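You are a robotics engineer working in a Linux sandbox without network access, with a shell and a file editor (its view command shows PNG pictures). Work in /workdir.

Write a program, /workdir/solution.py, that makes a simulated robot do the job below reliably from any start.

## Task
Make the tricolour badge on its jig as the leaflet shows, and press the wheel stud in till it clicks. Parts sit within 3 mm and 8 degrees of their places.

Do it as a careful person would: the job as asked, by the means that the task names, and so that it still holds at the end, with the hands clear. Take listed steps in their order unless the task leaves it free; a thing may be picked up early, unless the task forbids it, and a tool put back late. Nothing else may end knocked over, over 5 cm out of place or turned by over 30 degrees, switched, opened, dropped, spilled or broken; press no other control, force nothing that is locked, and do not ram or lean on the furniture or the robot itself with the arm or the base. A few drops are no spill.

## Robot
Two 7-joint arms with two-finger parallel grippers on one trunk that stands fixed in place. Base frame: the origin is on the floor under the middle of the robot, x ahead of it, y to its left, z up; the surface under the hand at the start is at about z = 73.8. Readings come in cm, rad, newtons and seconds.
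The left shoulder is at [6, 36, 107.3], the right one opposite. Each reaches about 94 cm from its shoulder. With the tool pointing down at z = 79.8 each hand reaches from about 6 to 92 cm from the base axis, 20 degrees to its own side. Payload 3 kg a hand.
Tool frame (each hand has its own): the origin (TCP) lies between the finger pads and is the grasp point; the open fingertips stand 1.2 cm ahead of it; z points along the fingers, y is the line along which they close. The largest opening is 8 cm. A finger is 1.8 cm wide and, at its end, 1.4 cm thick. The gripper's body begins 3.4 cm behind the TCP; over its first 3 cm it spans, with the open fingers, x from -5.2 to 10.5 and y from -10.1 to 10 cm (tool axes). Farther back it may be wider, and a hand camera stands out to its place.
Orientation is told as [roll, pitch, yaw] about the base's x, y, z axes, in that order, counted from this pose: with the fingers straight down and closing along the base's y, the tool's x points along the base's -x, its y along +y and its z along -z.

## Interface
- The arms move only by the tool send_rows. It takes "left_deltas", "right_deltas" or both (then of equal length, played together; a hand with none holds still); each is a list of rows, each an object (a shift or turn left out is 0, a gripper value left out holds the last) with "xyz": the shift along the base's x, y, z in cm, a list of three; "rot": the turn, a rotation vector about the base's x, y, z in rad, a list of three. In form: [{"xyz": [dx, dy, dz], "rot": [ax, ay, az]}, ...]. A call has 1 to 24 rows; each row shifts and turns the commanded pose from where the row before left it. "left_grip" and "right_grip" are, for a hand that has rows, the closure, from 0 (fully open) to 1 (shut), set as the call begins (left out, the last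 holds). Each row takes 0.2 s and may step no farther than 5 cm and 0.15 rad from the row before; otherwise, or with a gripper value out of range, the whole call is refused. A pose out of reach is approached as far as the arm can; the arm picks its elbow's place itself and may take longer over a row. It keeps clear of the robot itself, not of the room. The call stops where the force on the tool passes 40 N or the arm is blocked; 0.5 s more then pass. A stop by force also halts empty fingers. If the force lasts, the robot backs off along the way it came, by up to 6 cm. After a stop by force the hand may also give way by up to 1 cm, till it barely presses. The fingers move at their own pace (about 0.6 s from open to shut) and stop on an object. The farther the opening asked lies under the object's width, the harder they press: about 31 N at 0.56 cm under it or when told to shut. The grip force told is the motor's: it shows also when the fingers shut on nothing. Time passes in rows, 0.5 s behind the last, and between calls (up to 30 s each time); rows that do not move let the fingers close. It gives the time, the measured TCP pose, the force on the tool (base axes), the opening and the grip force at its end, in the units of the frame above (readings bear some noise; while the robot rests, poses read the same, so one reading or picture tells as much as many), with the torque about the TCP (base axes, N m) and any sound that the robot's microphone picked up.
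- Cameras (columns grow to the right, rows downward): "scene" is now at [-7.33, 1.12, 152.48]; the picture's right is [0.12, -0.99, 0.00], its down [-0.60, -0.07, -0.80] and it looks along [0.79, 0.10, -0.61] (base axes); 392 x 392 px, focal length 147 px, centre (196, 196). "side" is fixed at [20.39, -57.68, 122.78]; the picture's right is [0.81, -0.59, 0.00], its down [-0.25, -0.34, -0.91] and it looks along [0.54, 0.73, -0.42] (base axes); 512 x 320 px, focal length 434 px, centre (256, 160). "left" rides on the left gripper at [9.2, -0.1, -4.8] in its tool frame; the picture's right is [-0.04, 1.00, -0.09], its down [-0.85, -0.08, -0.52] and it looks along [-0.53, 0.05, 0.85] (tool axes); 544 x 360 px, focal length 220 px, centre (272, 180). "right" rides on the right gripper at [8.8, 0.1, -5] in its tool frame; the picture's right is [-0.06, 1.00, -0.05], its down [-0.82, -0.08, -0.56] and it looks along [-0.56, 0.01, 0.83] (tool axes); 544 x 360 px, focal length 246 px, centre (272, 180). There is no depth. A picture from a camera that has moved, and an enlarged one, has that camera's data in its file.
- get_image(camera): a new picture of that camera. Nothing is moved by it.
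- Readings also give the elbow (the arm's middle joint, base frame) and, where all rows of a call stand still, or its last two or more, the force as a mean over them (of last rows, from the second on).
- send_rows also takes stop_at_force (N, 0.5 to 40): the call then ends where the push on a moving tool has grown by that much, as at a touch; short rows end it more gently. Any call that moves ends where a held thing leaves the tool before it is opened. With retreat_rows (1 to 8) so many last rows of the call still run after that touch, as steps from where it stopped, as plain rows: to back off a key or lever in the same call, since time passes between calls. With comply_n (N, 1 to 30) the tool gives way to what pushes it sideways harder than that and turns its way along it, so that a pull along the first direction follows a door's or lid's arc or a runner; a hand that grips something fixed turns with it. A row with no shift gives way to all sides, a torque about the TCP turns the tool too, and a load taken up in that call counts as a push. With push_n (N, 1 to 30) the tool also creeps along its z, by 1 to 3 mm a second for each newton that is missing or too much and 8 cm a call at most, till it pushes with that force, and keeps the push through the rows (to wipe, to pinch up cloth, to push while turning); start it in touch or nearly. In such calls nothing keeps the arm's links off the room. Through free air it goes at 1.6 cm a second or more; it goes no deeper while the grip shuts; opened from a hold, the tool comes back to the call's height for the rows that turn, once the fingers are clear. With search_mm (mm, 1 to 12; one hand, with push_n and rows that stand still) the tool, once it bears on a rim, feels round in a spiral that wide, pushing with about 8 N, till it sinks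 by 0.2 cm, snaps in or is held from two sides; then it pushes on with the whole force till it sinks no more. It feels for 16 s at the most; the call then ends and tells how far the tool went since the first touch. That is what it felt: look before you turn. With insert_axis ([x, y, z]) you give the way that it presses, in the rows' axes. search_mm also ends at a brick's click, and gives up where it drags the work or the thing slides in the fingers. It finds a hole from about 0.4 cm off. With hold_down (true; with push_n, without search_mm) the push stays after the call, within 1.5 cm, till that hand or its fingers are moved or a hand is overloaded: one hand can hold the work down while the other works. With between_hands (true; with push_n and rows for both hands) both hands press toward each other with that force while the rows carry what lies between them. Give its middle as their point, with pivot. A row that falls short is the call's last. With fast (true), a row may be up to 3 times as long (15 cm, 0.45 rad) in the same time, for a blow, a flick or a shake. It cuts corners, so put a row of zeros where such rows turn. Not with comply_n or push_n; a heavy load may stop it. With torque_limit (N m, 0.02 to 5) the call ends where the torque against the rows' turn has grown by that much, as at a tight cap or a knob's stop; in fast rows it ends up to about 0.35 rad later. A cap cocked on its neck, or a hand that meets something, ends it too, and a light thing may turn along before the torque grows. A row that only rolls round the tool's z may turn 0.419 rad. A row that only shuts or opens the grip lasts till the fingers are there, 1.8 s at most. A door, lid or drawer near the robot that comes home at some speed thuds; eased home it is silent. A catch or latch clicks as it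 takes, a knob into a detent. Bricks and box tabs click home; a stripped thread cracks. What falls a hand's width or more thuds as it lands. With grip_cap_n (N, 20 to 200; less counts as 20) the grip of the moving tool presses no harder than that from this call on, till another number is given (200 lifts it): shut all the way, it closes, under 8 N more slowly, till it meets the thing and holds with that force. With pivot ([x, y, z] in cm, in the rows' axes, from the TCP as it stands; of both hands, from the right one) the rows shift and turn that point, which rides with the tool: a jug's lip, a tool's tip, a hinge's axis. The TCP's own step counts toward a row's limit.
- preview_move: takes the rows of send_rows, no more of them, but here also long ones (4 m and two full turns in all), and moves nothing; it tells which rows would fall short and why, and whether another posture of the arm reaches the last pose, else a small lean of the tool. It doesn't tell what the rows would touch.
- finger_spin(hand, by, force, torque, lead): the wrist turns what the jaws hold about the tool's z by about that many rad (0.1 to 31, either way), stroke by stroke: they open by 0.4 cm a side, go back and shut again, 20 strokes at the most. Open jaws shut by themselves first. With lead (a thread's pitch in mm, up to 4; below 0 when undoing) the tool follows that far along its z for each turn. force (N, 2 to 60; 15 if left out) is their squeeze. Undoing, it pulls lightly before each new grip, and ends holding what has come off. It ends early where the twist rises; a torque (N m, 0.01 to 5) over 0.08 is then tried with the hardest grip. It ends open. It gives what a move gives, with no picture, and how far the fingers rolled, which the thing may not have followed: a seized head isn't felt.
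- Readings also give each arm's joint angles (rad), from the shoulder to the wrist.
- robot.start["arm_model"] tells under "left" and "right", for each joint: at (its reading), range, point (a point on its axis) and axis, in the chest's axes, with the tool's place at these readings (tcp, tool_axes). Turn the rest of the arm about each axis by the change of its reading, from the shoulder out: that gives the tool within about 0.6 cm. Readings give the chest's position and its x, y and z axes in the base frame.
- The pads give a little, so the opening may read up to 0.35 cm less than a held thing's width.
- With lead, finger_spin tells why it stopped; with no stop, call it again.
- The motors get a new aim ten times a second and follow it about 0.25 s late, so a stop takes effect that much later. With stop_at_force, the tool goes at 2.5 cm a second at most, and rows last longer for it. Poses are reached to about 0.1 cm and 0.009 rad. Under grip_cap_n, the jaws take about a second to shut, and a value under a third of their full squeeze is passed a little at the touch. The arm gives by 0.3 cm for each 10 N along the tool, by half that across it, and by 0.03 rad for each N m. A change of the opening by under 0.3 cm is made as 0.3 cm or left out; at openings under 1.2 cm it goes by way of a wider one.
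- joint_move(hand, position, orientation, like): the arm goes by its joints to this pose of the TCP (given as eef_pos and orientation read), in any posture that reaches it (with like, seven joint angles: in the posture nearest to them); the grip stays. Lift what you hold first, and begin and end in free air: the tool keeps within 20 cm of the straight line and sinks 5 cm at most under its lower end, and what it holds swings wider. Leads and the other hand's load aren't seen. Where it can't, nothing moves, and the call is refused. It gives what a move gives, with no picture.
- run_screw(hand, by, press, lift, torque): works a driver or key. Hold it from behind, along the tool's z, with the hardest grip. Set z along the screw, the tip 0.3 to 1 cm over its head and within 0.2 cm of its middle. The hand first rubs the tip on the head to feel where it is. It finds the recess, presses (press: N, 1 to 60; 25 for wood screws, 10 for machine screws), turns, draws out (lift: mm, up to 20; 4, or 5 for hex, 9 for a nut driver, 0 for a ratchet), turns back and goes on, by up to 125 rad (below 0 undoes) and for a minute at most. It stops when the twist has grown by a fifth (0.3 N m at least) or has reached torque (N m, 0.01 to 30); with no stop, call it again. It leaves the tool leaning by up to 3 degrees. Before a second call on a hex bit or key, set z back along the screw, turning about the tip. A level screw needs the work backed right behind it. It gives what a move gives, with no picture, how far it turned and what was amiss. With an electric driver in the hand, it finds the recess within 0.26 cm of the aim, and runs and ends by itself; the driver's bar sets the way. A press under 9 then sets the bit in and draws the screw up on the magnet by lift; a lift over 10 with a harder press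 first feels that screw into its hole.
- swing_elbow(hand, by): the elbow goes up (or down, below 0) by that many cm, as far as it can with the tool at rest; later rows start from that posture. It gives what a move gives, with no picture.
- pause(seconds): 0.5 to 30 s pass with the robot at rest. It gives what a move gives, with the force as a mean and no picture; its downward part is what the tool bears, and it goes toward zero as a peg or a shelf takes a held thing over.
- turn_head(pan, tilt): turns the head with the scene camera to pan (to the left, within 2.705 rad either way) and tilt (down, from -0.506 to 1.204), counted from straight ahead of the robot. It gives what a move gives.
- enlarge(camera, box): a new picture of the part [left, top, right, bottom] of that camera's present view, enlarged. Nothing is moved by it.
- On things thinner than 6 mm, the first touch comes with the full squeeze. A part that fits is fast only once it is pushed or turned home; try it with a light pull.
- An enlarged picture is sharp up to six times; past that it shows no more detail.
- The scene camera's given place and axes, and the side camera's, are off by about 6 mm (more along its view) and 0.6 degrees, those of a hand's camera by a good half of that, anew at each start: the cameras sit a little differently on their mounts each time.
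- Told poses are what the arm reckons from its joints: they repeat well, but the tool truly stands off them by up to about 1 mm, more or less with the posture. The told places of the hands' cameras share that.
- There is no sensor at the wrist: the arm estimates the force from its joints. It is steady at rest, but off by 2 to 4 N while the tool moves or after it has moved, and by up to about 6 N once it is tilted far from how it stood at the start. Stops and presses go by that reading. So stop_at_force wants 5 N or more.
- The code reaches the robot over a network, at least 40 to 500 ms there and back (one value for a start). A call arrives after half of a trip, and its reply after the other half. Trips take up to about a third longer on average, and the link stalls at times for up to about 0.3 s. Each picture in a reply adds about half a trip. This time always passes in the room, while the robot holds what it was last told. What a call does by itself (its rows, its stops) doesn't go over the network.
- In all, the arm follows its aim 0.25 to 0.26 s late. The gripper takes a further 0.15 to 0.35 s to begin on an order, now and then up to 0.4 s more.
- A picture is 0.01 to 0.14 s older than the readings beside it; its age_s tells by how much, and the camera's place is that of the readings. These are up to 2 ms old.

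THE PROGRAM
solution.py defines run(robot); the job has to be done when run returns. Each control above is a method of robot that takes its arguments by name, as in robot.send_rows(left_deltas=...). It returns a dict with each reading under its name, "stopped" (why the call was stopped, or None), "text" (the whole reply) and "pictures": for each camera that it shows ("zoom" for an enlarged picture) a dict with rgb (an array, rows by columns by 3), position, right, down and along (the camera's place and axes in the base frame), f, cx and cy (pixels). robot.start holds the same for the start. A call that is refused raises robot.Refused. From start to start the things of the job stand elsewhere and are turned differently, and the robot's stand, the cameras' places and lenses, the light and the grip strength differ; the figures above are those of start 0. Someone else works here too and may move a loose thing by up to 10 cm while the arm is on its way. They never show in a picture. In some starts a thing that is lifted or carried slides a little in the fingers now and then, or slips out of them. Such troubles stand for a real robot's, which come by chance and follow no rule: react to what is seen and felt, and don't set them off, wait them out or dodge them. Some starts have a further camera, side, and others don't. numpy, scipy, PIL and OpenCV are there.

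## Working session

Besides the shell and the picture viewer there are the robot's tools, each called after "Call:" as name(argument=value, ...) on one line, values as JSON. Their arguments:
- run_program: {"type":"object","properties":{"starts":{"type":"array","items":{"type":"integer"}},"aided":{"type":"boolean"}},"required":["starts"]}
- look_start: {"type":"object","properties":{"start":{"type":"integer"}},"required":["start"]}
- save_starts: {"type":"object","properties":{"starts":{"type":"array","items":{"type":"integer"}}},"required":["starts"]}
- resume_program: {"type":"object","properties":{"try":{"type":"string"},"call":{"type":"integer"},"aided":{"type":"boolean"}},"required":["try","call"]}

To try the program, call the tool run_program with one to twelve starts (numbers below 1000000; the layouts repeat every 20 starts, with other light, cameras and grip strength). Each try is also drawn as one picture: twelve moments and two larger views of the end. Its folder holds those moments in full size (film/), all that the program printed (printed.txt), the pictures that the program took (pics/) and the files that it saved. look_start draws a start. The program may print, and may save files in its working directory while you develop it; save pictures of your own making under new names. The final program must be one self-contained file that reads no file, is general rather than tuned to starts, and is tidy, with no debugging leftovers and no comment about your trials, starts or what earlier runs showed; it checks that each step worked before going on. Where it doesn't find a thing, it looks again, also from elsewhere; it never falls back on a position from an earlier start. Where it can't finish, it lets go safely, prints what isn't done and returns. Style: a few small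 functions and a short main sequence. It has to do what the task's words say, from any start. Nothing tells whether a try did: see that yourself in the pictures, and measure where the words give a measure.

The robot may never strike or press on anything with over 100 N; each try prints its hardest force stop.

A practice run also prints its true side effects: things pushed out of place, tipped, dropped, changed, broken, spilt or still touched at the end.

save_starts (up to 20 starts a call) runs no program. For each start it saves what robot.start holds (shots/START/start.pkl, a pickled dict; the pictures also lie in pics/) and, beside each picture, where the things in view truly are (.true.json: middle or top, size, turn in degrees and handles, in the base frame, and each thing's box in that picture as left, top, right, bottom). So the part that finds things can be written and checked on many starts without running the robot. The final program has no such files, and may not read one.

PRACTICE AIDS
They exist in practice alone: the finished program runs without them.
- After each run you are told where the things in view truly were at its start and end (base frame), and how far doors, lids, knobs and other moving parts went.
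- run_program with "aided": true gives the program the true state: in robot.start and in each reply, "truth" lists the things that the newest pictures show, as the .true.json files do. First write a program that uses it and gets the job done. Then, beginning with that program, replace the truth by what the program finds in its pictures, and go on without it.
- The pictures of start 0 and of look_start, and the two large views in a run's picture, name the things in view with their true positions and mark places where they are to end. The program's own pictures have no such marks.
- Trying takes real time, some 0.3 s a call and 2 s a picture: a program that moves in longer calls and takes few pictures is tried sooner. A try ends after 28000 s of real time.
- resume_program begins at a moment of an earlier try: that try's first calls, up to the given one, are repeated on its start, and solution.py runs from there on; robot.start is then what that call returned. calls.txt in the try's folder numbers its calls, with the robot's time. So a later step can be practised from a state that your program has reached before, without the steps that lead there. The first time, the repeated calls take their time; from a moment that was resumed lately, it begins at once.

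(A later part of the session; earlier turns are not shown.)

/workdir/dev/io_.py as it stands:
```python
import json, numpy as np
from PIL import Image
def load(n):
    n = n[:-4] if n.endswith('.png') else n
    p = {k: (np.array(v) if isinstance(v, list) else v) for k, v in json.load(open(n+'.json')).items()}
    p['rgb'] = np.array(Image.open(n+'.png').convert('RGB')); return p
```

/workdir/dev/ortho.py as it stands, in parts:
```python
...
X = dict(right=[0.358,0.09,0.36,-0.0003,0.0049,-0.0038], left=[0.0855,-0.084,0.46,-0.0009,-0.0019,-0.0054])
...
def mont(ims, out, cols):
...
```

View /tmp/a.png

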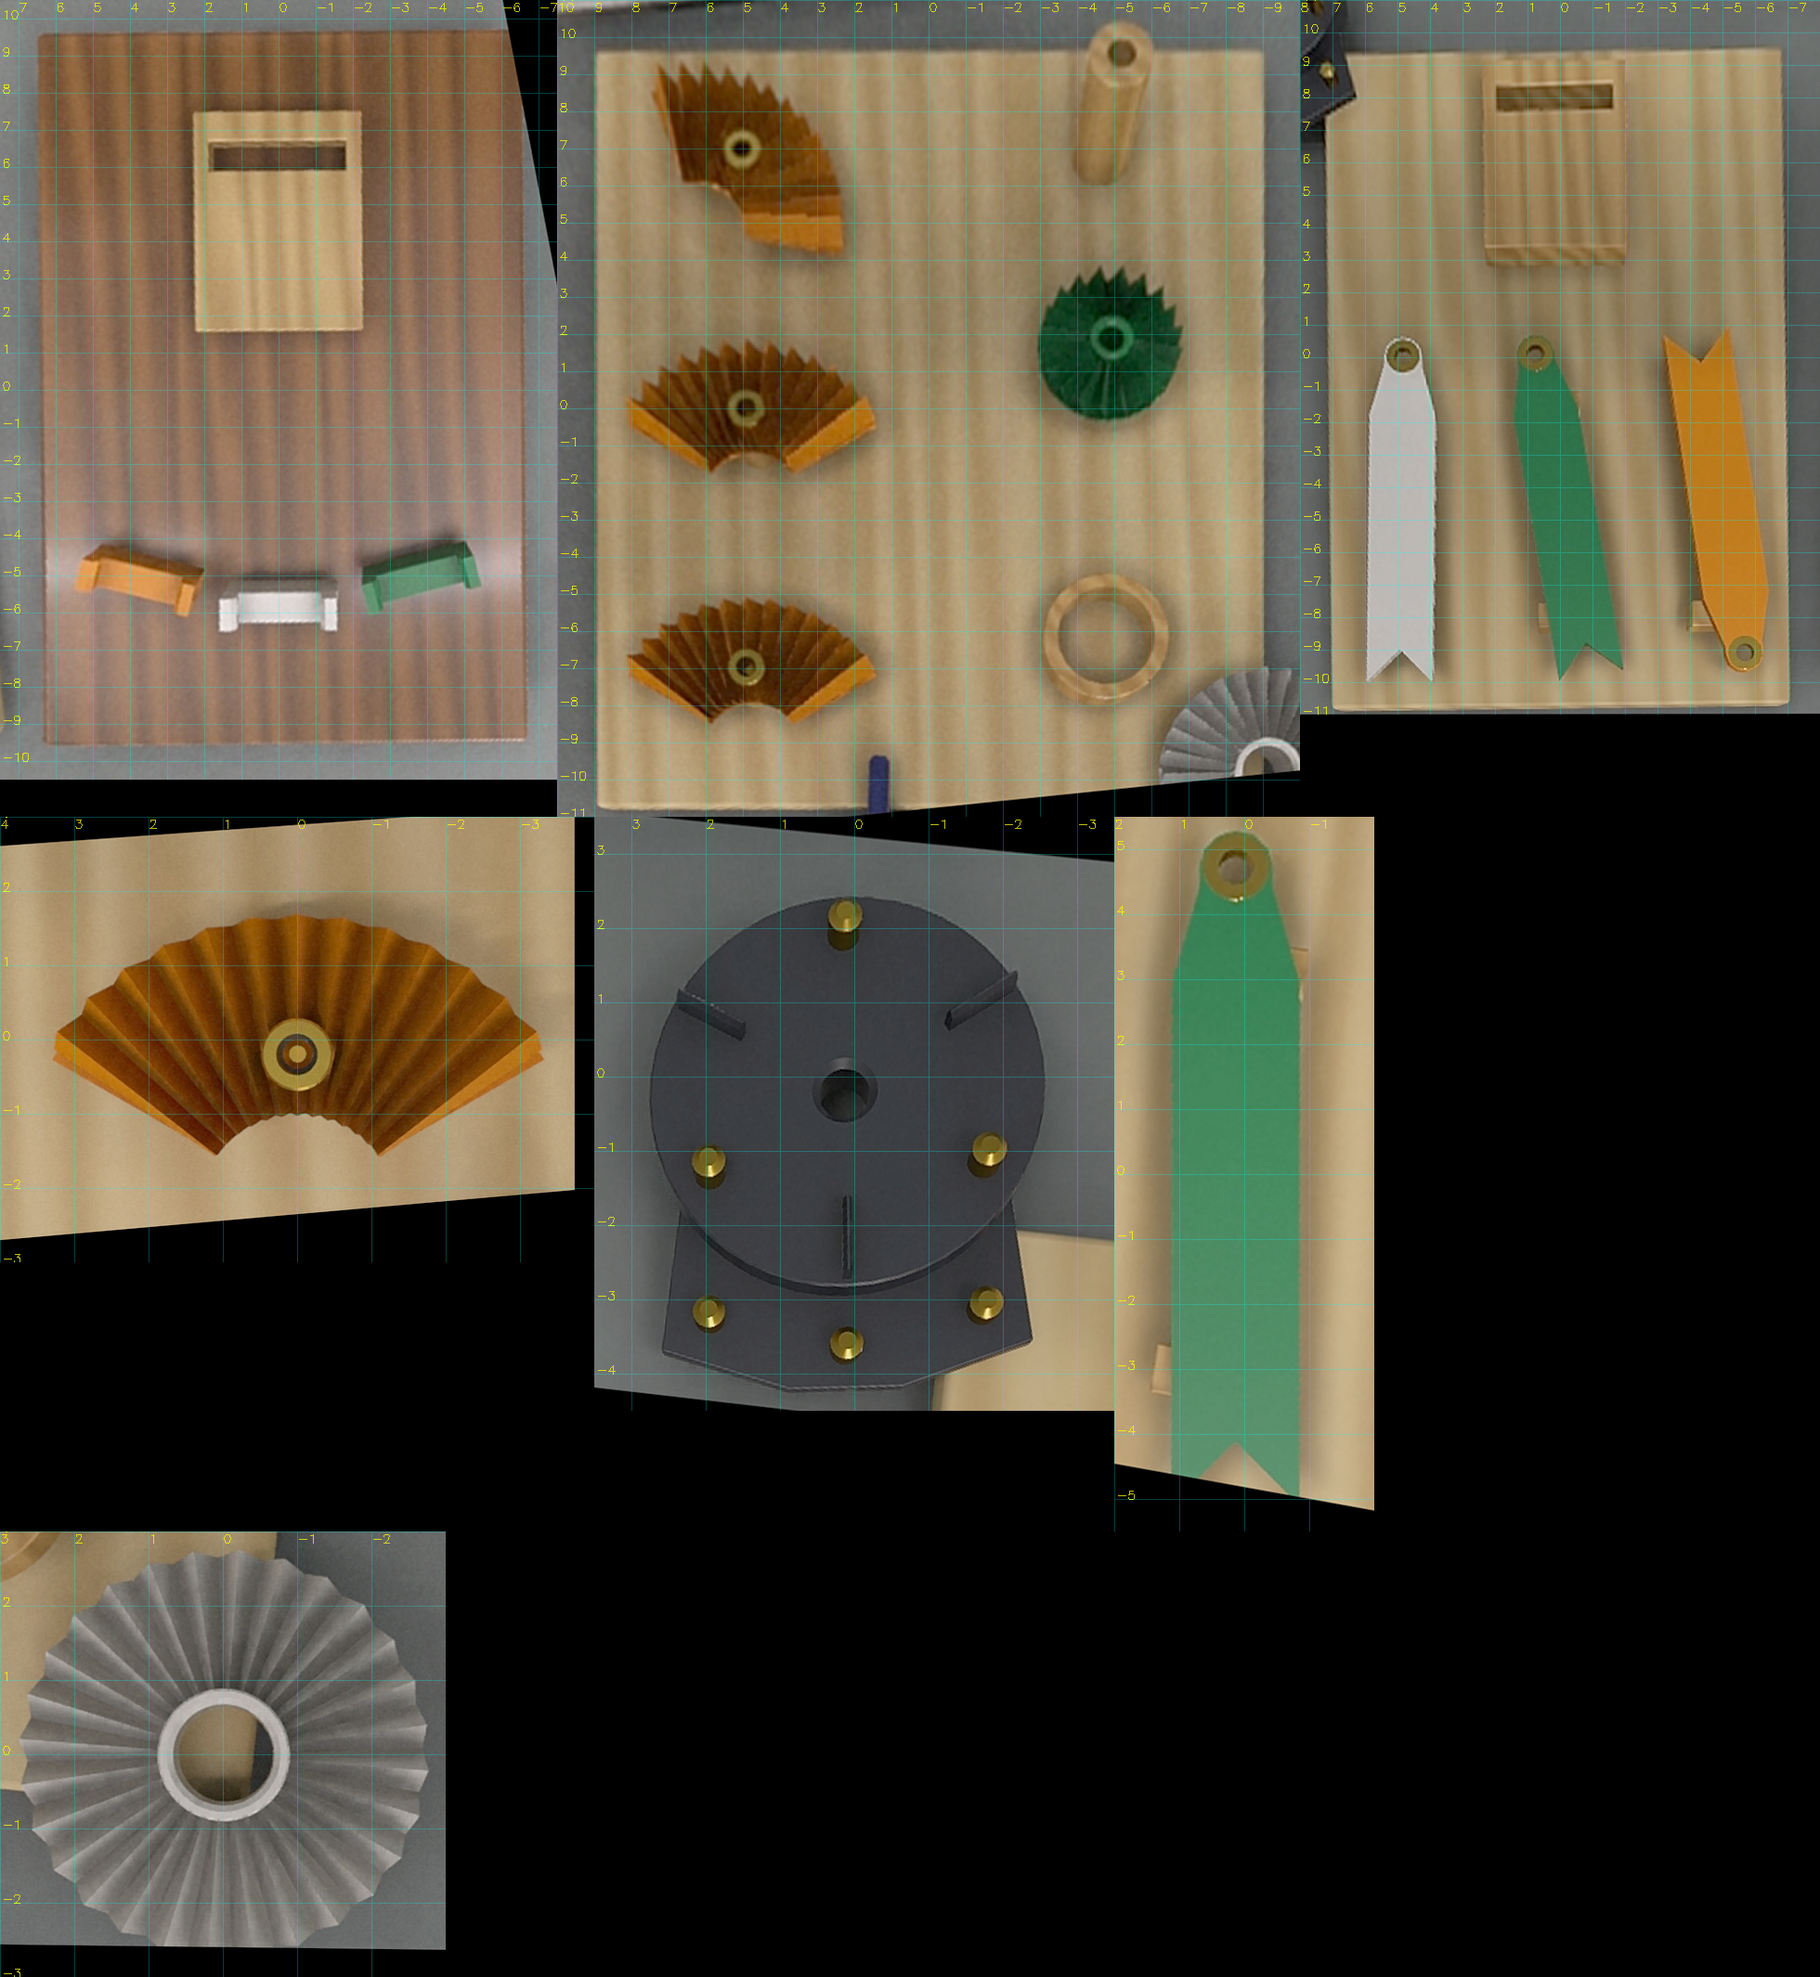

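```bash
cd /workdir; mkdir -p src; cat > src/a_geometry.py <<'EOF'
"""Builds the tricolour badge on its jig: back, tails, fans, rosettes, wheel stud.

Every thing has a mesh, whose pose is fitted to the pictures of the hand cameras: first by its
colour, then by its edges. Lengths are in cm, angles in rad, poses are 4 x 4 matrices.
"""
import itertools
from collections import namedtuple

import cv2
import numpy as np
from scipy.spatial.transform import Rotation

# ---------------------------------------------------------------- poses

DEG = np.pi / 180
UP = np.array([0.0, 0.0, 1.0])


def pose(shift=(0, 0, 0), rotvec=(0, 0, 0)):
    frame = np.eye(4)
    frame[:3, :3] = cv2.Rodrigues(np.array(rotvec, float))[0]
    frame[:3, 3] = shift
    return frame


def shifted(x=0.0, y=0.0, z=0.0):
    return pose((x, y, z))


def turned(x=0.0, y=0.0, z=0.0):
    return pose(rotvec=(x, y, z))


def inverse(frame):
    return np.linalg.inv(frame)


def apply(frame, points):
    return np.asarray(points) @ frame[:3, :3].T + frame[:3, 3]


def unit(vectors):
    return vectors / (np.linalg.norm(vectors, axis=-1, keepdims=True) + 1e-12)


def wrap(angle):
    return (angle + np.pi) % (2 * np.pi) - np.pi


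def nudged(frame, step):
    """The pose shifted by step[:3] and turned about its own origin by step[3:], in base axes."""
    result = pose(rotvec=step[3:]) @ frame
    result[:3, 3] = frame[:3, 3] + step[:3]
    return result


def step_between(start, goal):
    turn = Rotation.from_matrix(goal[:3, :3] @ start[:3, :3].T).as_rotvec()
    return np.r_[goal[:3, 3] - start[:3, 3], turn]


# ---------------------------------------------------------------- meshes
# A solid is an array of closed loops (loop, corner, xyz); neighbouring loops are joined by faces.


def lathe(profile, sides=32):
    """Revolves (radius, height) pairs about z."""
    a = np.arange(sides) * 2 * np.pi / sides
    return np.array([np.c_[r * np.cos(a), r * np.sin(a), np.full(sides, z)] for r, z in profile])


def capped(*loops):
    loops = np.array(loops, float)
    first, last = (np.broadcast_to(loop.mean(0), loop.shape) for loop in loops[[0, -1]])
    return np.array([first, *loops, last])


def level(outline, z):
    return np.c_[outline, np.full(len(outline), z)]


def prism(outline, bottom, top):
    return capped(level(outline, bottom), level(outline, top))


def mirrored(half):
    return list(half) + [(x, -y) for x, y in half[::-1] if y]


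def rectangle(x0, x1, y0, y1):
    return [(x0, y0), (x1, y0), (x1, y1), (x0, y1)]


def box(x0, x1, y0, y1, bottom, top):
    return prism(rectangle(x0, x1, y0, y1), bottom, top)


def arc(radius, angles):
    return np.c_[radius * np.cos(angles), radius * np.sin(angles)]


class Shape:
    """A rigid thing made of (colour, solid) pairs, with points sampled along its edges."""

    def __init__(self, solids, spacing=0.15):
        self.solids = solids
        self.vertices = np.concatenate([solid.reshape(-1, 3) for _, solid in solids])
        quads, edges = self._connect()
        corners = self.vertices[quads]
        normals = np.cross(corners[:, 2] - corners[:, 0], corners[:, 3] - corners[:, 1])
        real = np.linalg.norm(normals, axis=1) > 1e-7
        self.triangles = np.concatenate([corners[real][:, :3], corners[real][:, [0, 2, 3]]])
        length = np.linalg.norm(self.vertices[edges[:, 1]] - self.vertices[edges[:, 0]], axis=1)
        cosine = unit(normals)[edges[:, 2:]].prod(1).sum(1)
        wanted = real[edges[:, 2:]].all(1) & (cosine < 0.9995) & (length > 0.03)
        counts = np.ceil(length / spacing).astype(int) * wanted
        self.share = share = np.concatenate([(np.arange(n) + 0.5) / n for n in counts if n])[:, None]
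        self.edges = edges = edges.repeat(counts, 0)
        start, end = self.vertices[edges[:, 0]], self.vertices[edges[:, 1]]
        self.points = start + share * (end - start)
        self.tangents = unit(end - start)
        self.normals = unit(normals)[edges[:, 2:]]
        self.sharp = cosine.repeat(counts) < 0.8
        self.middle = (self.vertices.min(0) + self.vertices.max(0)) / 2
        self.radius = np.linalg.norm(self.vertices - self.middle, axis=1).max()

    def _connect(self):
        """Faces as four vertex numbers; edges as two vertex and two face numbers."""
        quads, edges, vertex_count = np.empty((0, 4), int), [], 0
        for _, solid in self.solids:
            loops, corners = solid.shape[:2]
            v = vertex_count + np.arange(loops * corners).reshape(loops, corners)
            w = np.roll(v, -1, 1)
            f = len(quads) + np.arange((loops - 1) * corners).reshape(-1, corners)
            quads = np.r_[quads, np.dstack([v[:-1], w[:-1], w[1:], v[1:]]).reshape(-1, 4)]
            edges.append(np.dstack([v[1:-1], w[1:-1], f[:-1], f[1:]]).reshape(-1, 4))
            edges.append(np.dstack([v[:-1], v[1:], f, np.roll(f, 1, 1)]).reshape(-1, 4))
            vertex_count += v.size
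        return quads, np.concatenate(edges)


EOF
cat > dev/shapes_p.py <<'EOF'
def pleats(inner, outer, bottom, top, a_in, a_out):
    z = np.where(np.arange(len(a_in)) % 2, top, bottom)
    return np.c_[arc(inner, a_in), z], np.c_[arc(outer, a_out), z]

def m_rosette(colour, count, R=2.8, Rp=2.78, zb=0.07, zv=.1, H=0.7, Hp=0.68, rh=0.9, ri=0.68, rf=1.2, depth=0.55, ch=.1):
    a = np.arange(2*count)*np.pi/count
    return Shape([(colour, np.array(pleats(rh, Rp, zv, Hp, a, a))),
                  (colour, lathe([(rf, 0), (R, 0), (R, zb), (rh, zb)], 48)),
                  (colour, lathe([(rh, zb), (rh, H), (ri, H), (ri, -depth), (rf-ch, -depth), (rf, ch-depth), (rf, 0)]))])
def m_fan(n=13, R=4.0, r=1.25, Rp=3.98, rp=1.28, ao=1.02, ai=0.98, apo=1.02, api=.98, zb=0.07, zv=.1, Hp=0.68, e=2.1, H=0.7, re=0.48, rh=0.27, zr=.65):
    s = np.linspace(-1, 1, 2*n+1)
    inner, outer = pleats(rp, Rp, zv, Hp, s*api, s*apo)
    sheet = np.stack([inner, outer], 1)
    base = np.stack([level(arc(r, s*ai), 0), level(arc(R, s*ao), 0), level(arc(R, s*ao), zb), level(arc(r, s*ai), zb)], 1)
    return Shape([('orange', sheet), ('orange', capped(*base)), ('brass', lathe([(re, zr), (re, H), (rh, H), (rh, 0)], 20) + [e, 0, 0])])
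def m_tail(colour='green', w=1.0, rn=.55, xs=-1.8, xn=-.5, wn=.58, L=9.95, notch=9.05, t=.3, re=.5, rh=.27):
    nose = arc(rn, np.arange(4)*np.pi/6)
    outline = mirrored([*map(tuple, nose), (xn, wn), (xs, w), (-L, w), (-notch, 0)])
    return Shape([(colour, prism(outline, 0, t)), ('brass', lathe([(rh, 0), (rh, -.01), (re, -.01), (re, t+.01), (rh, t+.01), (rh, t)], 20))], 0.2)
def m_back(R=2.7, H=.7, rc=.44, rh=.33, zc=.6, tx0=-1.5, ty0=2.24, tx1=-3.4, ty1=2.5, tx2=-4.0, ty2=.8, th=.22, e=2.1, pr=.22, pt=.12, ph=.55, pc=.1, qx0=-3.35, qx1=-2.9, qy1=1.85, qh=.45, bx0=.75, bx1=1.4, by=1.75, bd=.6, bc=.12, r0=1.5, r1=2.6, rw=.05, rz=.4):
    def pin(x, y, z, h): return ('brass', lathe([(pr, 0), (pr, h-pc), (pt, h), (0, h)], 14) + [x, y, z])
    S = [('black', lathe([(rh, 0), (R, 0), (R, H), (rc, H), (rh, zc), (rh, 0)], 48)),
         ('black', prism(mirrored([(tx0, ty0), (tx1, ty1), (tx2, ty2)]), 0.003, th)),
         ('steel', capped(level(rectangle(bx0+bc, bx1-bc, bc-by, by-bc), -bd), level(rectangle(bx0, bx1, -by, by), bc-bd), level(rectangle(bx0, bx1, -by, by), 0)))]
    S += [pin(*p, H, ph) for p in arc(e, np.arange(3)*120*DEG)]
    S += [pin(x, y, th, qh) for x, y in ((qx1, qy1), (qx0, 0), (qx1, -qy1))]
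    S += [('black', apply(turned(z=a*DEG), box(r0, r1, -rw, rw, H, H+rz))) for a in (60, 180, 300)]
    return Shape(S)
def m_stud(R=1.2, H=.8, c=.12, r=.28, L=2.6, tc=.1, rw=.85):
    return Shape([('navy', lathe([(r, 0), (R, 0), (R, H-c), (R-c, H), (0, H)])), ('navy', lathe([(0, -L), (r-tc, -L), (r, tc-L), (r, 0)], 20)), ('face', lathe([(rw, H), (rw, H+.005), (0, H+.005)]))], 0.1)
def m_jig(x0=-15.2, x1=4.8, w=6.8, z0=-3.2, z1=-.8, bx0=-3.6, bx1=2.3, bw=2.25, sx0=.7, sx1=1.5, sw=1.85, cx=-11.0, ox=-10.3, oy=3.8, oa=.26, rl=.4, rw=1.55, ri=1.15, rz=.25, rt=.9, rc=.12):
    b, s = rectangle(bx0, bx1, -bw, bw), rectangle(sx0, sx1, -sw, sw)
    S = [('walnut', box(x0, x1, -w, w, z0, z1)), ('wood', np.array([level(b, z1), level(b, 0), level(s, 0), level(s, z1)]))]
    for col, T in (('orange', pose((ox, oy, 0), (0, 0, -oa))), ('white', shifted(cx)), ('green', pose((ox, -oy, 0), (0, 0, oa)))):
        prof = mirrored([(rz, ri), (rt-rc, ri), (rt, ri+rc), (rt, rw), (z1, rw)])
        sol = prism(prof, -rl, rl); sol[[0, -1], :, 0] = z1+.01
        S.append((col, apply(T, sol[..., ::-1])))
    return Shape(S, 0.3)
def m_fingers(gap=8.0, w=.88, tip=1.2, z0=-.6, c=.3, cz=.3, tb=.97, tg=1.45, li0=.85, z1=-2.4, li1=1.85, lo1=2.6, w1=1.05, gz=.3, gw=.25, gd=.17):
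    prof = [(-w, z0), (w, z0), (w, tip-cz), (w-c, tip), (c-w, tip), (-w, tip-cz)]
    S = []
    for sg in (1, -1):
        for col, sol in (('black', prism(prof, 0, tb)[..., [0, 2, 1]]), ('white', prism(prof, tb, tg)[..., [0, 2, 1]]),
                         ('white', capped(level(rectangle(-w, w, li0, tg), z0), level(rectangle(-w1, w1, li1, lo1), z1), level(rectangle(-w1, w1, li1, lo1), -3.4)))):
            S.append((col, (sol + [0, gap/2, 0])*[1, sg, 1]))
    return Shape(S, 0.1)
EOF
cat > src/c_vision.py <<'EOF'
# ---------------------------------------------------------------- pictures


class View:
    """A picture, its camera, and the (shape, pose) pairs that may stand in front of things."""

    def __init__(self, picture, correction=np.eye(4), blockers=()):
        self.rgb = np.asarray(picture["rgb"], np.float32)
        self.smooth = cv2.GaussianBlur(self.rgb, (0, 0), 0.8)
        self.camera = camera_pose(picture) @ correction
        self.eye = self.camera[:3, 3]
        self.f = picture["f"]
        self.centre = np.array([picture["cx"], picture["cy"]]) - 0.5
        self.size = np.array(self.rgb.shape[1::-1])
        self.blockers = list(blockers)

    def project(self, points):
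        local = (points - self.eye) @ self.camera[:3, :3]
        return self.centre + self.f * local[..., :2] / np.maximum(local[..., 2:], 0.1)

    def scale(self, point):
        """Pixels per cm at a point."""
        return self.f / max((point - self.eye) @ self.camera[:3, 2], 0.1)

    def contains(self, pixels, margin=3):
        return ((pixels > margin) & (pixels < self.size - 1 - margin)).all(-1)

    def on_level(self, pixels, z):
        """Where the rays through pixels meet the height z."""
        rays = (pixels - self.centre) / self.f @ self.camera[:3, :2].T + self.camera[:3, 2]
        return self.eye + rays * (z - self.eye[2]) / np.minimum(rays[..., 2:], -1e-3)


def camera_pose(picture):
    frame = pose(picture["position"])
    axes = np.array([picture["right"], picture["down"], picture["along"]]).T
    frame[:3, :3] = Rotation.from_matrix(axes).as_matrix()
    return frame


def hidden(points, triangles, eye):
    """Which points lie behind one of the triangles, seen from the eye."""
    corners = triangles - eye
    sides = np.cross(corners, np.roll(corners, 1, 1))
    volume = (sides[:, 0] * corners[:, 1]).sum(1)
    sides = (sides[abs(volume) > 1e-6] / volume[abs(volume) > 1e-6, None, None]).astype(np.float32)
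    rays = (points - eye - 0.03 * unit(points - eye)).astype(np.float32)
    a, b, c = (rays @ sides[:, k].T for k in range(3))
    return ((a >= 0) & (b >= 0) & (c >= 0) & (a + b + c > 1)).any(1)


def visible_edges(shape, frame, view):
    """Numbers of the shape's edge points that should show in the view."""
    eye = apply(inverse(frame), view.eye)
    facing = np.einsum("nkj,nj->nk", shape.normals, eye - shape.points) > 0
    world = apply(frame, shape.points)
    chosen = np.flatnonzero((shape.sharp | (facing[:, 0] != facing[:, 1])) & view.contains(view.project(world)))
    for other, place in view.blockers + [(shape, frame)]:
        chosen = chosen[~hidden(world[chosen], apply(place, other.triangles), view.eye)]
    return chosen


def match_edges(view, points, tangents, reach):
    """Searches across each edge point, up to reach cm, for a step in colour.

    Returns the pixels found, the directions searched, and a weight from 0 to 1 for the contrast.
    """
    pixels = view.project(points)
    along = unit(view.project(points + 0.01 * tangents) - pixels)
    across = along[:, ::-1] * [1, -1]
    span = max(reach * view.scale(points.mean(0)), 2.0)
    offsets = np.arange(-int(span) - 2, int(span) + 3)
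    line = pixels[:, None] + offsets[:, None] * across[:, None]
    profile = sum(cv2.remap(view.smooth, (line + k * along[:, None]).astype(np.float32), None,
                            cv2.INTER_LINEAR, borderMode=cv2.BORDER_REPLICATE) for k in (-1.5, 0, 1.5)) / 3
    slope = np.linalg.norm(profile[:, 2:] - profile[:, :-2], axis=2) / 2
    before, peak, after = slope[:, :-2], slope[:, 1:-1], slope[:, 2:]
    where = offsets[2:-2] + (after - before) / np.maximum(2 * (2 * peak - before - after), 1e-6)
    contrast = np.where((peak >= before) & (peak > after), np.maximum(peak - 1.0, 0), 0)
    best = np.argmax(np.sqrt(contrast) * np.exp(-(offsets[2:-2] / span) ** 2), 1)
    where, contrast = (table[np.arange(len(best)), best] for table in (where, contrast))
    where = np.where(contrast > 0, where, span)
    return pixels + where[:, None] * across, across, contrast / (contrast + 3)


def fit_edges(shape, frame, views, reaches=(0.25, 0.15, 0.1, 0.06, 0.04), slack=(1, 1, 1, 0.3, 0.3, 0.3)):
    """Refines a pose on the edges in the views; slack is how far each coordinate may be off.

    Returns the pose and a score from 0 to 1 for how much of the shape's edges is really there.
    """
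    prior, stiffness, score = frame, 1 / np.square(slack), 0.0
    for number, reach in enumerate(reaches):
        if number % 3 == 0:
            chosen = [(view, visible_edges(shape, frame, view)) for view in views]
            chosen = [(view, index) for view, index in chosen if len(index) > 10]
        if not chosen:
            return frame, 0.0
        matches = [(view, shape.points[index],
                    *match_edges(view, apply(frame, shape.points[index]), shape.tangents[index] @ frame[:3, :3].T, reach))
                   for view, index in chosen]
        weight = np.concatenate([match[-1] for match in matches])
        scales = [view.scale(apply(frame, shape.middle)) for view, _ in chosen]

        def misfit(trial):
            return np.concatenate([((view.project(apply(trial, points)) - found) * across).sum(1) / scale
                                   for (view, points, found, across, _), scale in zip(matches, scales)])

        error = misfit(frame)
        jacobian = np.stack([(misfit(nudged(frame, step)) - error) / 1e-4 for step in 1e-4 * np.eye(6)], 1)
        for _ in range(5):
            trust = weight / (1 + (3 * error / reach) ** 2) / 0.1 ** 2
            normal = jacobian.T @ (trust[:, None] * jacobian) + np.diag(stiffness)
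            pull = jacobian.T @ (trust * error) + stiffness * step_between(prior, frame)
            frame = nudged(frame, -np.linalg.solve(normal, pull))
            error = misfit(frame)
        score = np.mean(weight * np.exp(-(error / max(0.03, 1 / min(scales))) ** 2))
    return frame, score


EOF
cat > dev/lib.py <<'EOF'
import sys
sys.path.insert(0, '/workdir/dev')
from io_ import load
from ortho import mont
exec(open('/workdir/src/a_geometry.py').read()); exec(open('/workdir/dev/shapes_p.py').read()); exec(open('/workdir/src/c_vision.py').read())
exec(open('/workdir/dev/draw.py').read())
def fit_dims(make, dims, free, groups, reaches=(.12, .08, .06, .04, .03, .03), view_slack=.04, fixed_pose=False):
    """groups: list of [pose, views]. Each view gets its own small 2D shift."""
    from scipy.optimize import least_squares
    dims = dict(dims); d0 = np.array([dims[k] for k in free])
    for reach in reaches:
        sh = make(**dims)
        dP = []
        for k in free:
            V = make(**{**dims, k: dims[k]+1e-4}).vertices
            dP.append((V[sh.edges[:, 0]]*(1-sh.share) + V[sh.edges[:, 1]]*sh.share - sh.points)/1e-4)
        dP = np.array(dP)
        nv = sum(len(g[1]) for g in groups); N = len(free) + 6*len(groups) + 3*nv
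        J, E, W = [], [], []; iv = 0
        for gi, (T, views) in enumerate(groups):
            for v in views:
                if not hasattr(v, 'off'): v.off = np.zeros(3)
                idx = visible_edges(sh, T, v); P = sh.points[idx]
                found, ac, w = match_edges(v, apply(T, P)+v.off, sh.tangents[idx] @ T[:3, :3].T, reach)
                sc = v.scale(apply(T, sh.middle))
                f = lambda T, P, o=0: ((v.project(apply(T, P)+v.off+o)-found)*ac).sum(1)/sc
                e = f(T, P); j = np.zeros((len(e), N))
                for k in range(len(free)): j[:, k] = (f(T, P+1e-4*dP[k][idx])-e)/1e-4
                for k in range(6): j[:, len(free)+6*gi+k] = (f(nudged(T, 1e-4*np.eye(6)[k]), P)-e)/1e-4
                j[:, len(free)+6*len(groups)+3*iv:][:, :3] = j[:, len(free)+6*gi:][:, :3]; iv += 1
                J.append(j); E.append(e); W.append(w)
        J, E, W = map(np.concatenate, (J, E, W))
        offs = np.concatenate([v.off for g in groups for v in g[1]])
        st = np.r_[np.full(len(free), 1/.3**2), np.full(6*len(groups), 1e8 if fixed_pose else 1.), np.full(3*nv, 1/view_slack**2)]
        x0 = np.r_[np.array([dims[k] for k in free])-d0, np.zeros(6*len(groups)), offs]
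        x = np.zeros(N)
        for _ in range(12):
            e = E + J@x; w = W/(1+(3*e/reach)**2)/.05**2
            A = J.T@(w[:, None]*J)+np.diag(st)
            x -= np.linalg.solve(A, J.T@(w*e)+st*(x+x0))
        for k, name in enumerate(free): dims[name] += x[k]
        iv = 0
        for gi, g in enumerate(groups):
            g[0] = nudged(g[0], x[len(free)+6*gi:][:6])
            for v in g[1]: v.off = v.off + x[len(free)+6*len(groups)+3*iv:][:3]; iv += 1
    sd = np.sqrt(np.diag(np.linalg.inv(A)))
    print(', '.join(f'{k}={dims[k]:.3f}' + (f'(±{sd[i]:.2f})' if sd[i] > .02 else '') for i, k in enumerate(free)), '| med', np.median(abs(e)).round(4))
    print('   offs', [np.round(v.off, 2).tolist() for g in groups for v in g[1]])
    return dims
def defaults(f):
    import inspect
    return {k: p.default for k, p in inspect.signature(f).parameters.items() if p.default is not inspect._empty}
EOF
cat > dev/draw.py <<'EOF'
def overlay(view, items, s=2, crop=True, size=None, gamma=.75):
    im = cv2.resize((255*(view.rgb/255)**gamma).astype('u1'), None, fx=s, fy=s, interpolation=cv2.INTER_CUBIC); U = []
    for k, (sh, T) in enumerate(items):
        idx = visible_edges(sh, T, view)
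        u = (view.project(apply(T, sh.points[idx]) + getattr(view, 'off', 0))+.5)*s-.5; U.append(u)
        for p in u: cv2.circle(im, tuple((p*16).round().astype(int).tolist()), 14, [(255, 0, 255), (0, 255, 255), (255, 255, 0)][k % 3], -1, cv2.LINE_AA, 4)
    U = np.concatenate(U) if U else []
    if crop and len(U):
        a = np.maximum(U.min(0)-25, 0).astype(int); b = (U.max(0)+25).astype(int); im = im[a[1]:b[1], a[0]:b[0]]
    if size:
        k = min(size[0]/im.shape[1], size[1]/im.shape[0]); im = cv2.resize(im, None, fx=k, fy=k, interpolation=cv2.INTER_AREA if k < 1 else cv2.INTER_CUBIC)
    return np.ascontiguousarray(im[::-1, ::-1])
EOF
cat > dev/d1.py <<'EOF'
exec(open('/workdir/dev/lib.py').read())
from ortho import X
C = {h: pose(X[h][:3], X[h][3:]) for h in X}
d = 'runs/003_start2/'
for n, P, r in (('large_0', [62.2,-29.3,75.8], 2.0), ('small_0', [73.9,-26.2,76.3], 1.3)):
    v = View(load(d+n), C['right']); a = np.arange(720)*np.pi/360
    u = v.project(level(arc(r, a), 0)+P).astype('f4'); s = cv2.remap(v.rgb, u[None], None, 1)[0].sum(1)
    F = abs(np.fft.rfft(s-s.mean())); print(n, np.argsort(-F)[:4], np.angle(np.fft.rfft(s))[np.argmax(F)]/np.argmax(F))
ims = []
def go(sh, T, names, h, turns=(0,)):
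    vs = [View(load(n), C[h]) for n in names]
    T, sc = max((fit_edges(sh, T @ turned(z=t), vs) for t in turns), key=lambda r: r[1]); print(names[0], step_between(np.eye(4), T).round(3).tolist(), sc)
    ims.extend(overlay(v, [(sh, T)], size=(620, 330)) for v in vs[:3])
go(m_rosette('white', 28), shifted(62.2,-29.3,75.33), [d+f'large_{k}' for k in (0,1,3,2)], 'right', np.arange(6)*np.pi/14/6)
go(m_rosette('green', 20, R=1.9, Rp=1.88, rh=.55, ri=.33, rf=.65), shifted(73.9,-26.2,75.8), [d+f'small_{k}' for k in (0,1,3,2)], 'right', np.arange(6)*np.pi/10/6)
go(m_fan(), pose((66.6,-15.8,75.7),(0,0,-.1)) @ shifted(-2.35), [d+f'fan_{k}' for k in (0,1,3,2)], 'right')
go(m_back(), pose((83.95,26.3,74.7),(0,0.06,.11)), [d+f'back_{k}' for k in (0,1,2)], 'left')
go(m_stud(), pose((61.3,-18.6,75.1),(0,0,-.05)) @ turned(y=-np.pi/2), [d+f'stud_{k}' for k in (0,1,3,2)], 'right')
go(m_jig(), pose((70.7,-.5,77.1),(0,0,-.1)) @ shifted(5.2), [f'runs/004_start2/cal_right_{k:02d}' for k in (1,4,6,0,2,3,5,7,9,10)], 'right')
mont(ims, '/tmp/a.png', 3)
EOF
time python3 dev/d1.py
```

```text
large_0 [28  1 56 27] 0.0600350158555167
small_0 [20 19 21 18] -0.07445356845855713
runs/003_start2/large_0 [62.193, -29.31, 75.318, -0.02, -0.001, 0.03] 0.4629081356108507
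runs/003_start2/small_0 [73.885, -26.263, 75.759, -0.004, 0.007, 0.208] 0.4310865641232396
runs/003_start2/fan_0 [64.333, -15.528, 75.67, -0.02, -0.008, -0.128] 0.3813239976788754
runs/003_start2/back_0 [83.941, 26.263, 74.631, -0.072, 0.023, 0.112] 0.38275334010755885
runs/003_start2/stud_0 [61.309, -18.565, 75.039, -0.073, -1.577, -0.155] 0.48830021516463773
runs/004_start2/cal_right_01 [75.957, -1.015, 77.035, -0.001, 0.003, -0.097] 0.37891770804855457
real	0m3.330s
user	0m4.391s
sys	0m0.612s
```

View /tmp/a.png

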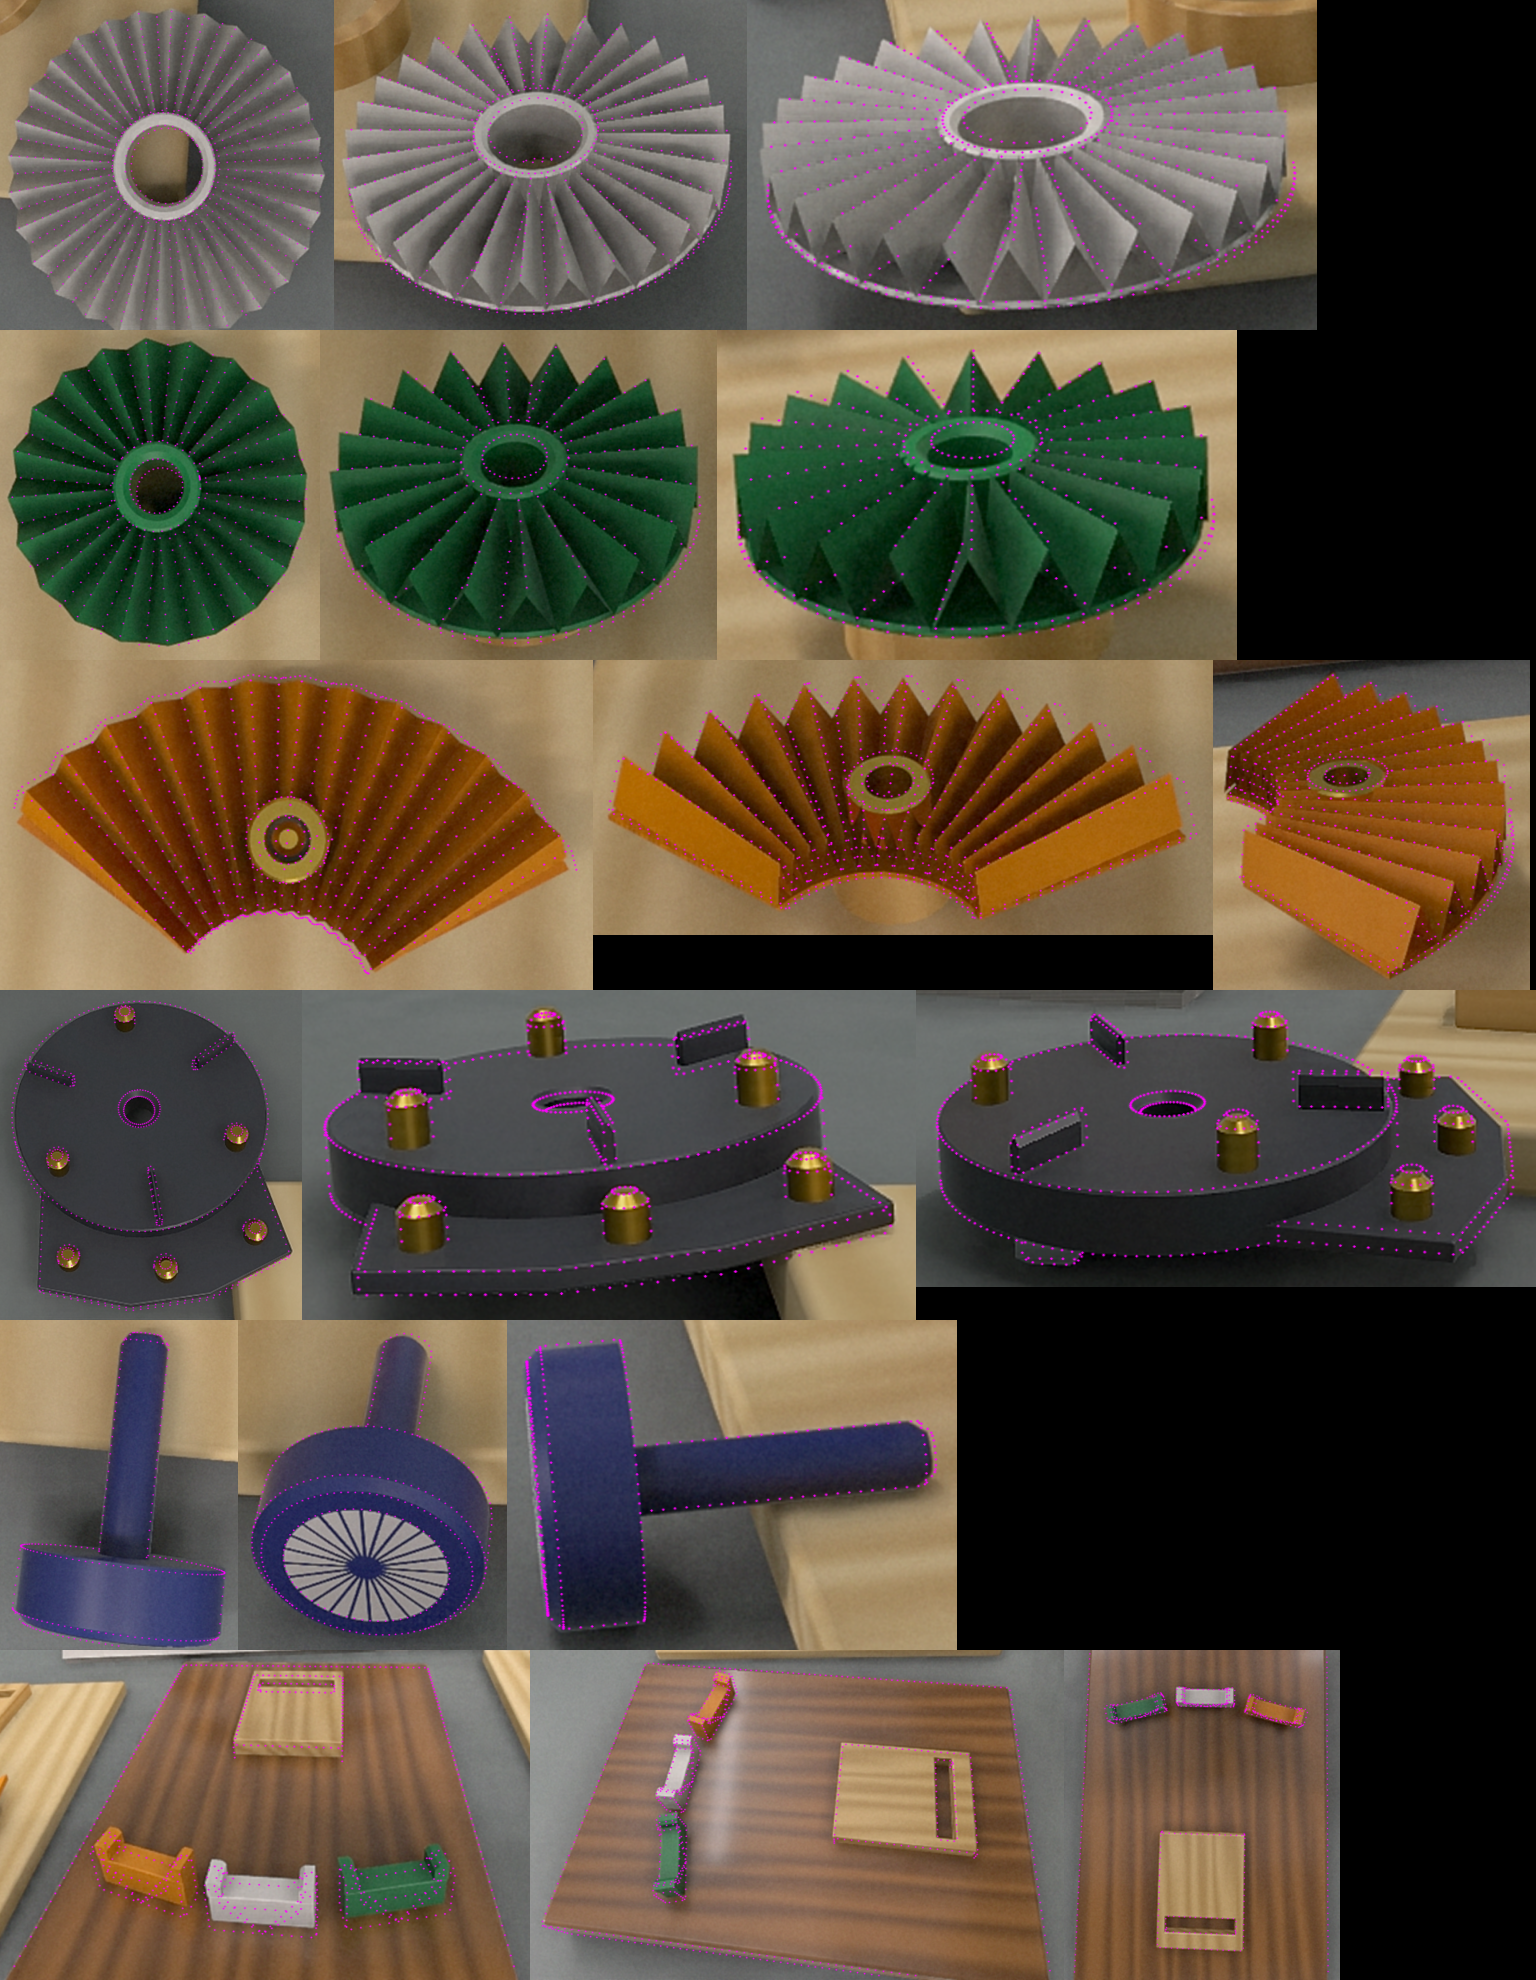

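```bash
cd /workdir; python3 - <<'EOF'
s = open('dev/shapes_p.py').read()
s = s.replace("""        prof = mirrored([(rz, ri), (rt-rc, ri), (rt, ri+rc), (rt, rw), (z1, rw)])
        sol = prism(prof, -rl, rl); sol[[0, -1], :, 0] = z1+.01
        S.append((col, apply(T, sol[..., ::-1])))""", """        prof = mirrored([(rt, rw), (rt, ri+rc), (rt-rc, ri), (rz, ri)])
        sol = capped(*[[(-rl, y, z1), (rl, y, z1), (rl, y, z), (-rl, y, z)] for z, y in prof])
        S.append((col, apply(T, sol)))""")
s = s.replace("lathe([(pr, 0), (pr, h-pc)", "lathe([(0, 0), (pr, 0), (pr, h-pc)")
s = s.replace("np.array([level(b, z1), level(b, 0), level(s, 0), level(s, z1)])", "np.array([level(s, z1), level(b, z1), level(b, 0), level(s, 0), level(s, z1)])")
s = s.replace("(rh, H), (ri, H), (ri, -depth)", "(rh, H), (ri+ci, H), (ri, H-ci), (ri, -depth)").replace("depth=0.55, ch=.1)", "depth=0.55, ch=.1, ci=.08)")
open('dev/shapes_p.py', 'w').write(s)
EOF
cat > dev/d2.py <<'EOF'
exec(open('/workdir/dev/lib.py').read())
from ortho import X
from scipy.optimize import least_squares
import pickle
C = {h: pose(X[h][:3], X[h][3:]) for h in X}
D = defaults(m_jig)
T0 = pose([75.957, -1.015, 77.035], [0, 0, -0.097])
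for it in range(2):
    G = [[T0, [View(load(f'runs/004_start2/cal_{h}_{k:02d}'), C[h])]] for k in range(11) for h in C]
    D = fit_dims(m_jig, D, [k for k in D if k not in ('x0', 'x1', 'w')], G)
    sh = m_jig(**D)
    for h in C:
        vs = [View(load(f'runs/004_start2/cal_{h}_{k:02d}'), C[h]) for k in range(11)]
        vs += [View(load(f'runs/003_start2/{n}_{k}'), C[h]) for k in range(4) for n in ('block', 'rest')] if h == 'right' else []
        rel = [inverse(v.camera) @ fit_edges(sh, T0, [v])[0] for v in vs]; told = [v.camera @ inverse(C[h]) for v in vs]
        P = np.array([[2,2,0],[2,-2,0],[-11,5,0],[-11,-5,0]])
        f = lambda x: np.concatenate([(apply(t @ pose(x[:3], x[3:6]) @ r, P) - apply(nudged(T0, x[6:]), P)).ravel() for t, r in zip(told, rel)])
        s = least_squares(f, np.zeros(12), loss='soft_l1', f_scale=.1); C[h] = pose(s.x[:3], s.x[3:6])
        print(h, s.x.round(4).tolist())
        if it: print(s.fun.reshape(-1, 4, 3).mean(1).round(2).tolist())
pickle.dump(C, open('dev/C2.pkl', 'wb'))
EOF
time python3 dev/d2.py
```

```text
z0=-3.346(±0.11), z1=-0.872, bx0=-3.620, bx1=2.319, bw=2.266, sx0=0.715, sx1=1.503, sw=1.862, cx=-11.004, ox=-10.278, oy=3.736, oa=0.244, rl=0.393, rw=1.513, ri=1.104, rz=0.211, rt=0.804, rc=0.118 | med 0.0082
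   offs [[0.0, 0.0, -0.0], [0.0, -0.0, -0.0], [0.0, -0.0, -0.0], [0.0, 0.0, -0.0], [0.0, 0.0, -0.0], [0.0, -0.0, -0.0], [0.0, 0.0, -0.0], [0.0, -0.0, -0.0], [-0.0, 0.0, -0.0], [-0.0, -0.0, -0.0], [-0.0, 0.0, -0.0], [-0.0, 0.0, -0.0], [-0.0, -0.0, -0.0], [-0.0, 0.0, -0.0], [-0.0, 0.0, -0.0], [-0.0, -0.0, -0.0], [0.0, 0.0, -0.0], [0.0, -0.0, -0.0], [0.0, -0.0, -0.0], [-0.0, 0.0, -0.0], [-0.0, -0.0, -0.0], [-0.0, 0.0, -0.0]]
right [0.312, 0.1298, 0.0969, -0.0002, 0.0061, -0.0, -0.0427, -0.0399, 0.2449, 0.001, 0.0008, -0.0023]
left [0.0883, -0.0793, 0.0429, -0.0042, -0.003, -0.0003, -0.08, 0.0678, 0.3296, 0.0018, 0.003, -0.0067]
z0=-3.443(±0.14), z1=-0.795, bx0=-3.601, bx1=2.356, bw=2.279, sx0=0.746, sx1=1.535, sw=1.873, cx=-11.053, ox=-10.323, oy=3.760, oa=0.244, rl=0.397, rw=1.521, ri=1.108, rz=0.244, rt=0.810, rc=0.121 | med 0.0113
   offs [[0.0, -0.0, 0.0], [0.0, -0.0, 0.0], [0.0, -0.0, 0.0], [-0.0, 0.0, -0.0], [0.0, -0.0, 0.0], [0.0, -0.0, 0.0], [0.0, 0.0, -0.0], [0.0, 0.0, 0.0], [0.0, -0.0, 0.0], [0.0, 0.0, 0.0], [0.0, 0.0, 0.0], [0.0, -0.0, 0.0], [0.0, -0.0, 0.0], [0.0, -0.0, 0.0], [0.0, -0.0, 0.0], [0.0, -0.0, 0.0], [0.0, -0.0, 0.0], [0.0, -0.0, 0.0], [0.0, -0.0, 0.0], [0.0, -0.0, 0.0], [0.0, -0.0, 0.0], [0.0, -0.0, 0.0]]
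right [0.3234, 0.1272, -0.008, -0.0012, 0.0044, 0.002, -0.0273, -0.0582, 0.2328, -0.0017, -0.0008, -0.0046]
[[-0.01, 0.0, 0.02], [0.1, -0.0, -0.01], [0.02, 0.0, -0.05], [-0.01, 0.01, -0.01], [0.01, 0.01, 0.0], [-0.05, 0.04, -0.03], [0.01, 0.02, -0.08], [-0.02, -0.0, 0.0], [0.01, -0.01, 0.01], [-0.05, -0.01, -0.03], [-0.04, -0.01, -0.04], [-0.03, 0.11, -0.0], [-0.01, 0.01, 0.12], [-0.04, -0.01, 0.07], [0.08, -0.06, 0.09], [-0.0, 0.03, -0.18], [0.41, 0.19, -0.19], [-0.08, -0.13, 0.04], [0.04, -0.31, 0.14]]
left [0.0946, -0.1184, -0.1188, -0.0069, -0.0026, -0.004, -0.0865, 0.0835, 0.342, -0.0041, -0.0016, -0.0025]
[[-0.02, -0.0, 0.02], [0.01, 0.01, -0.02], [0.05, -0.0, 0.0], [-0.01, 0.03, 0.01], [-0.01, -0.01, -0.04], [-0.01, 0.02, 0.01], [-0.01, -0.01, -0.04], [0.02, -0.0, 0.02], [-0.02, 0.0, 0.06], [-0.01, -0.0, -0.01], [0.01, -0.02, -0.0]]
real	0m5.171s
user	0m8.669s
sys	0m0.366s
```

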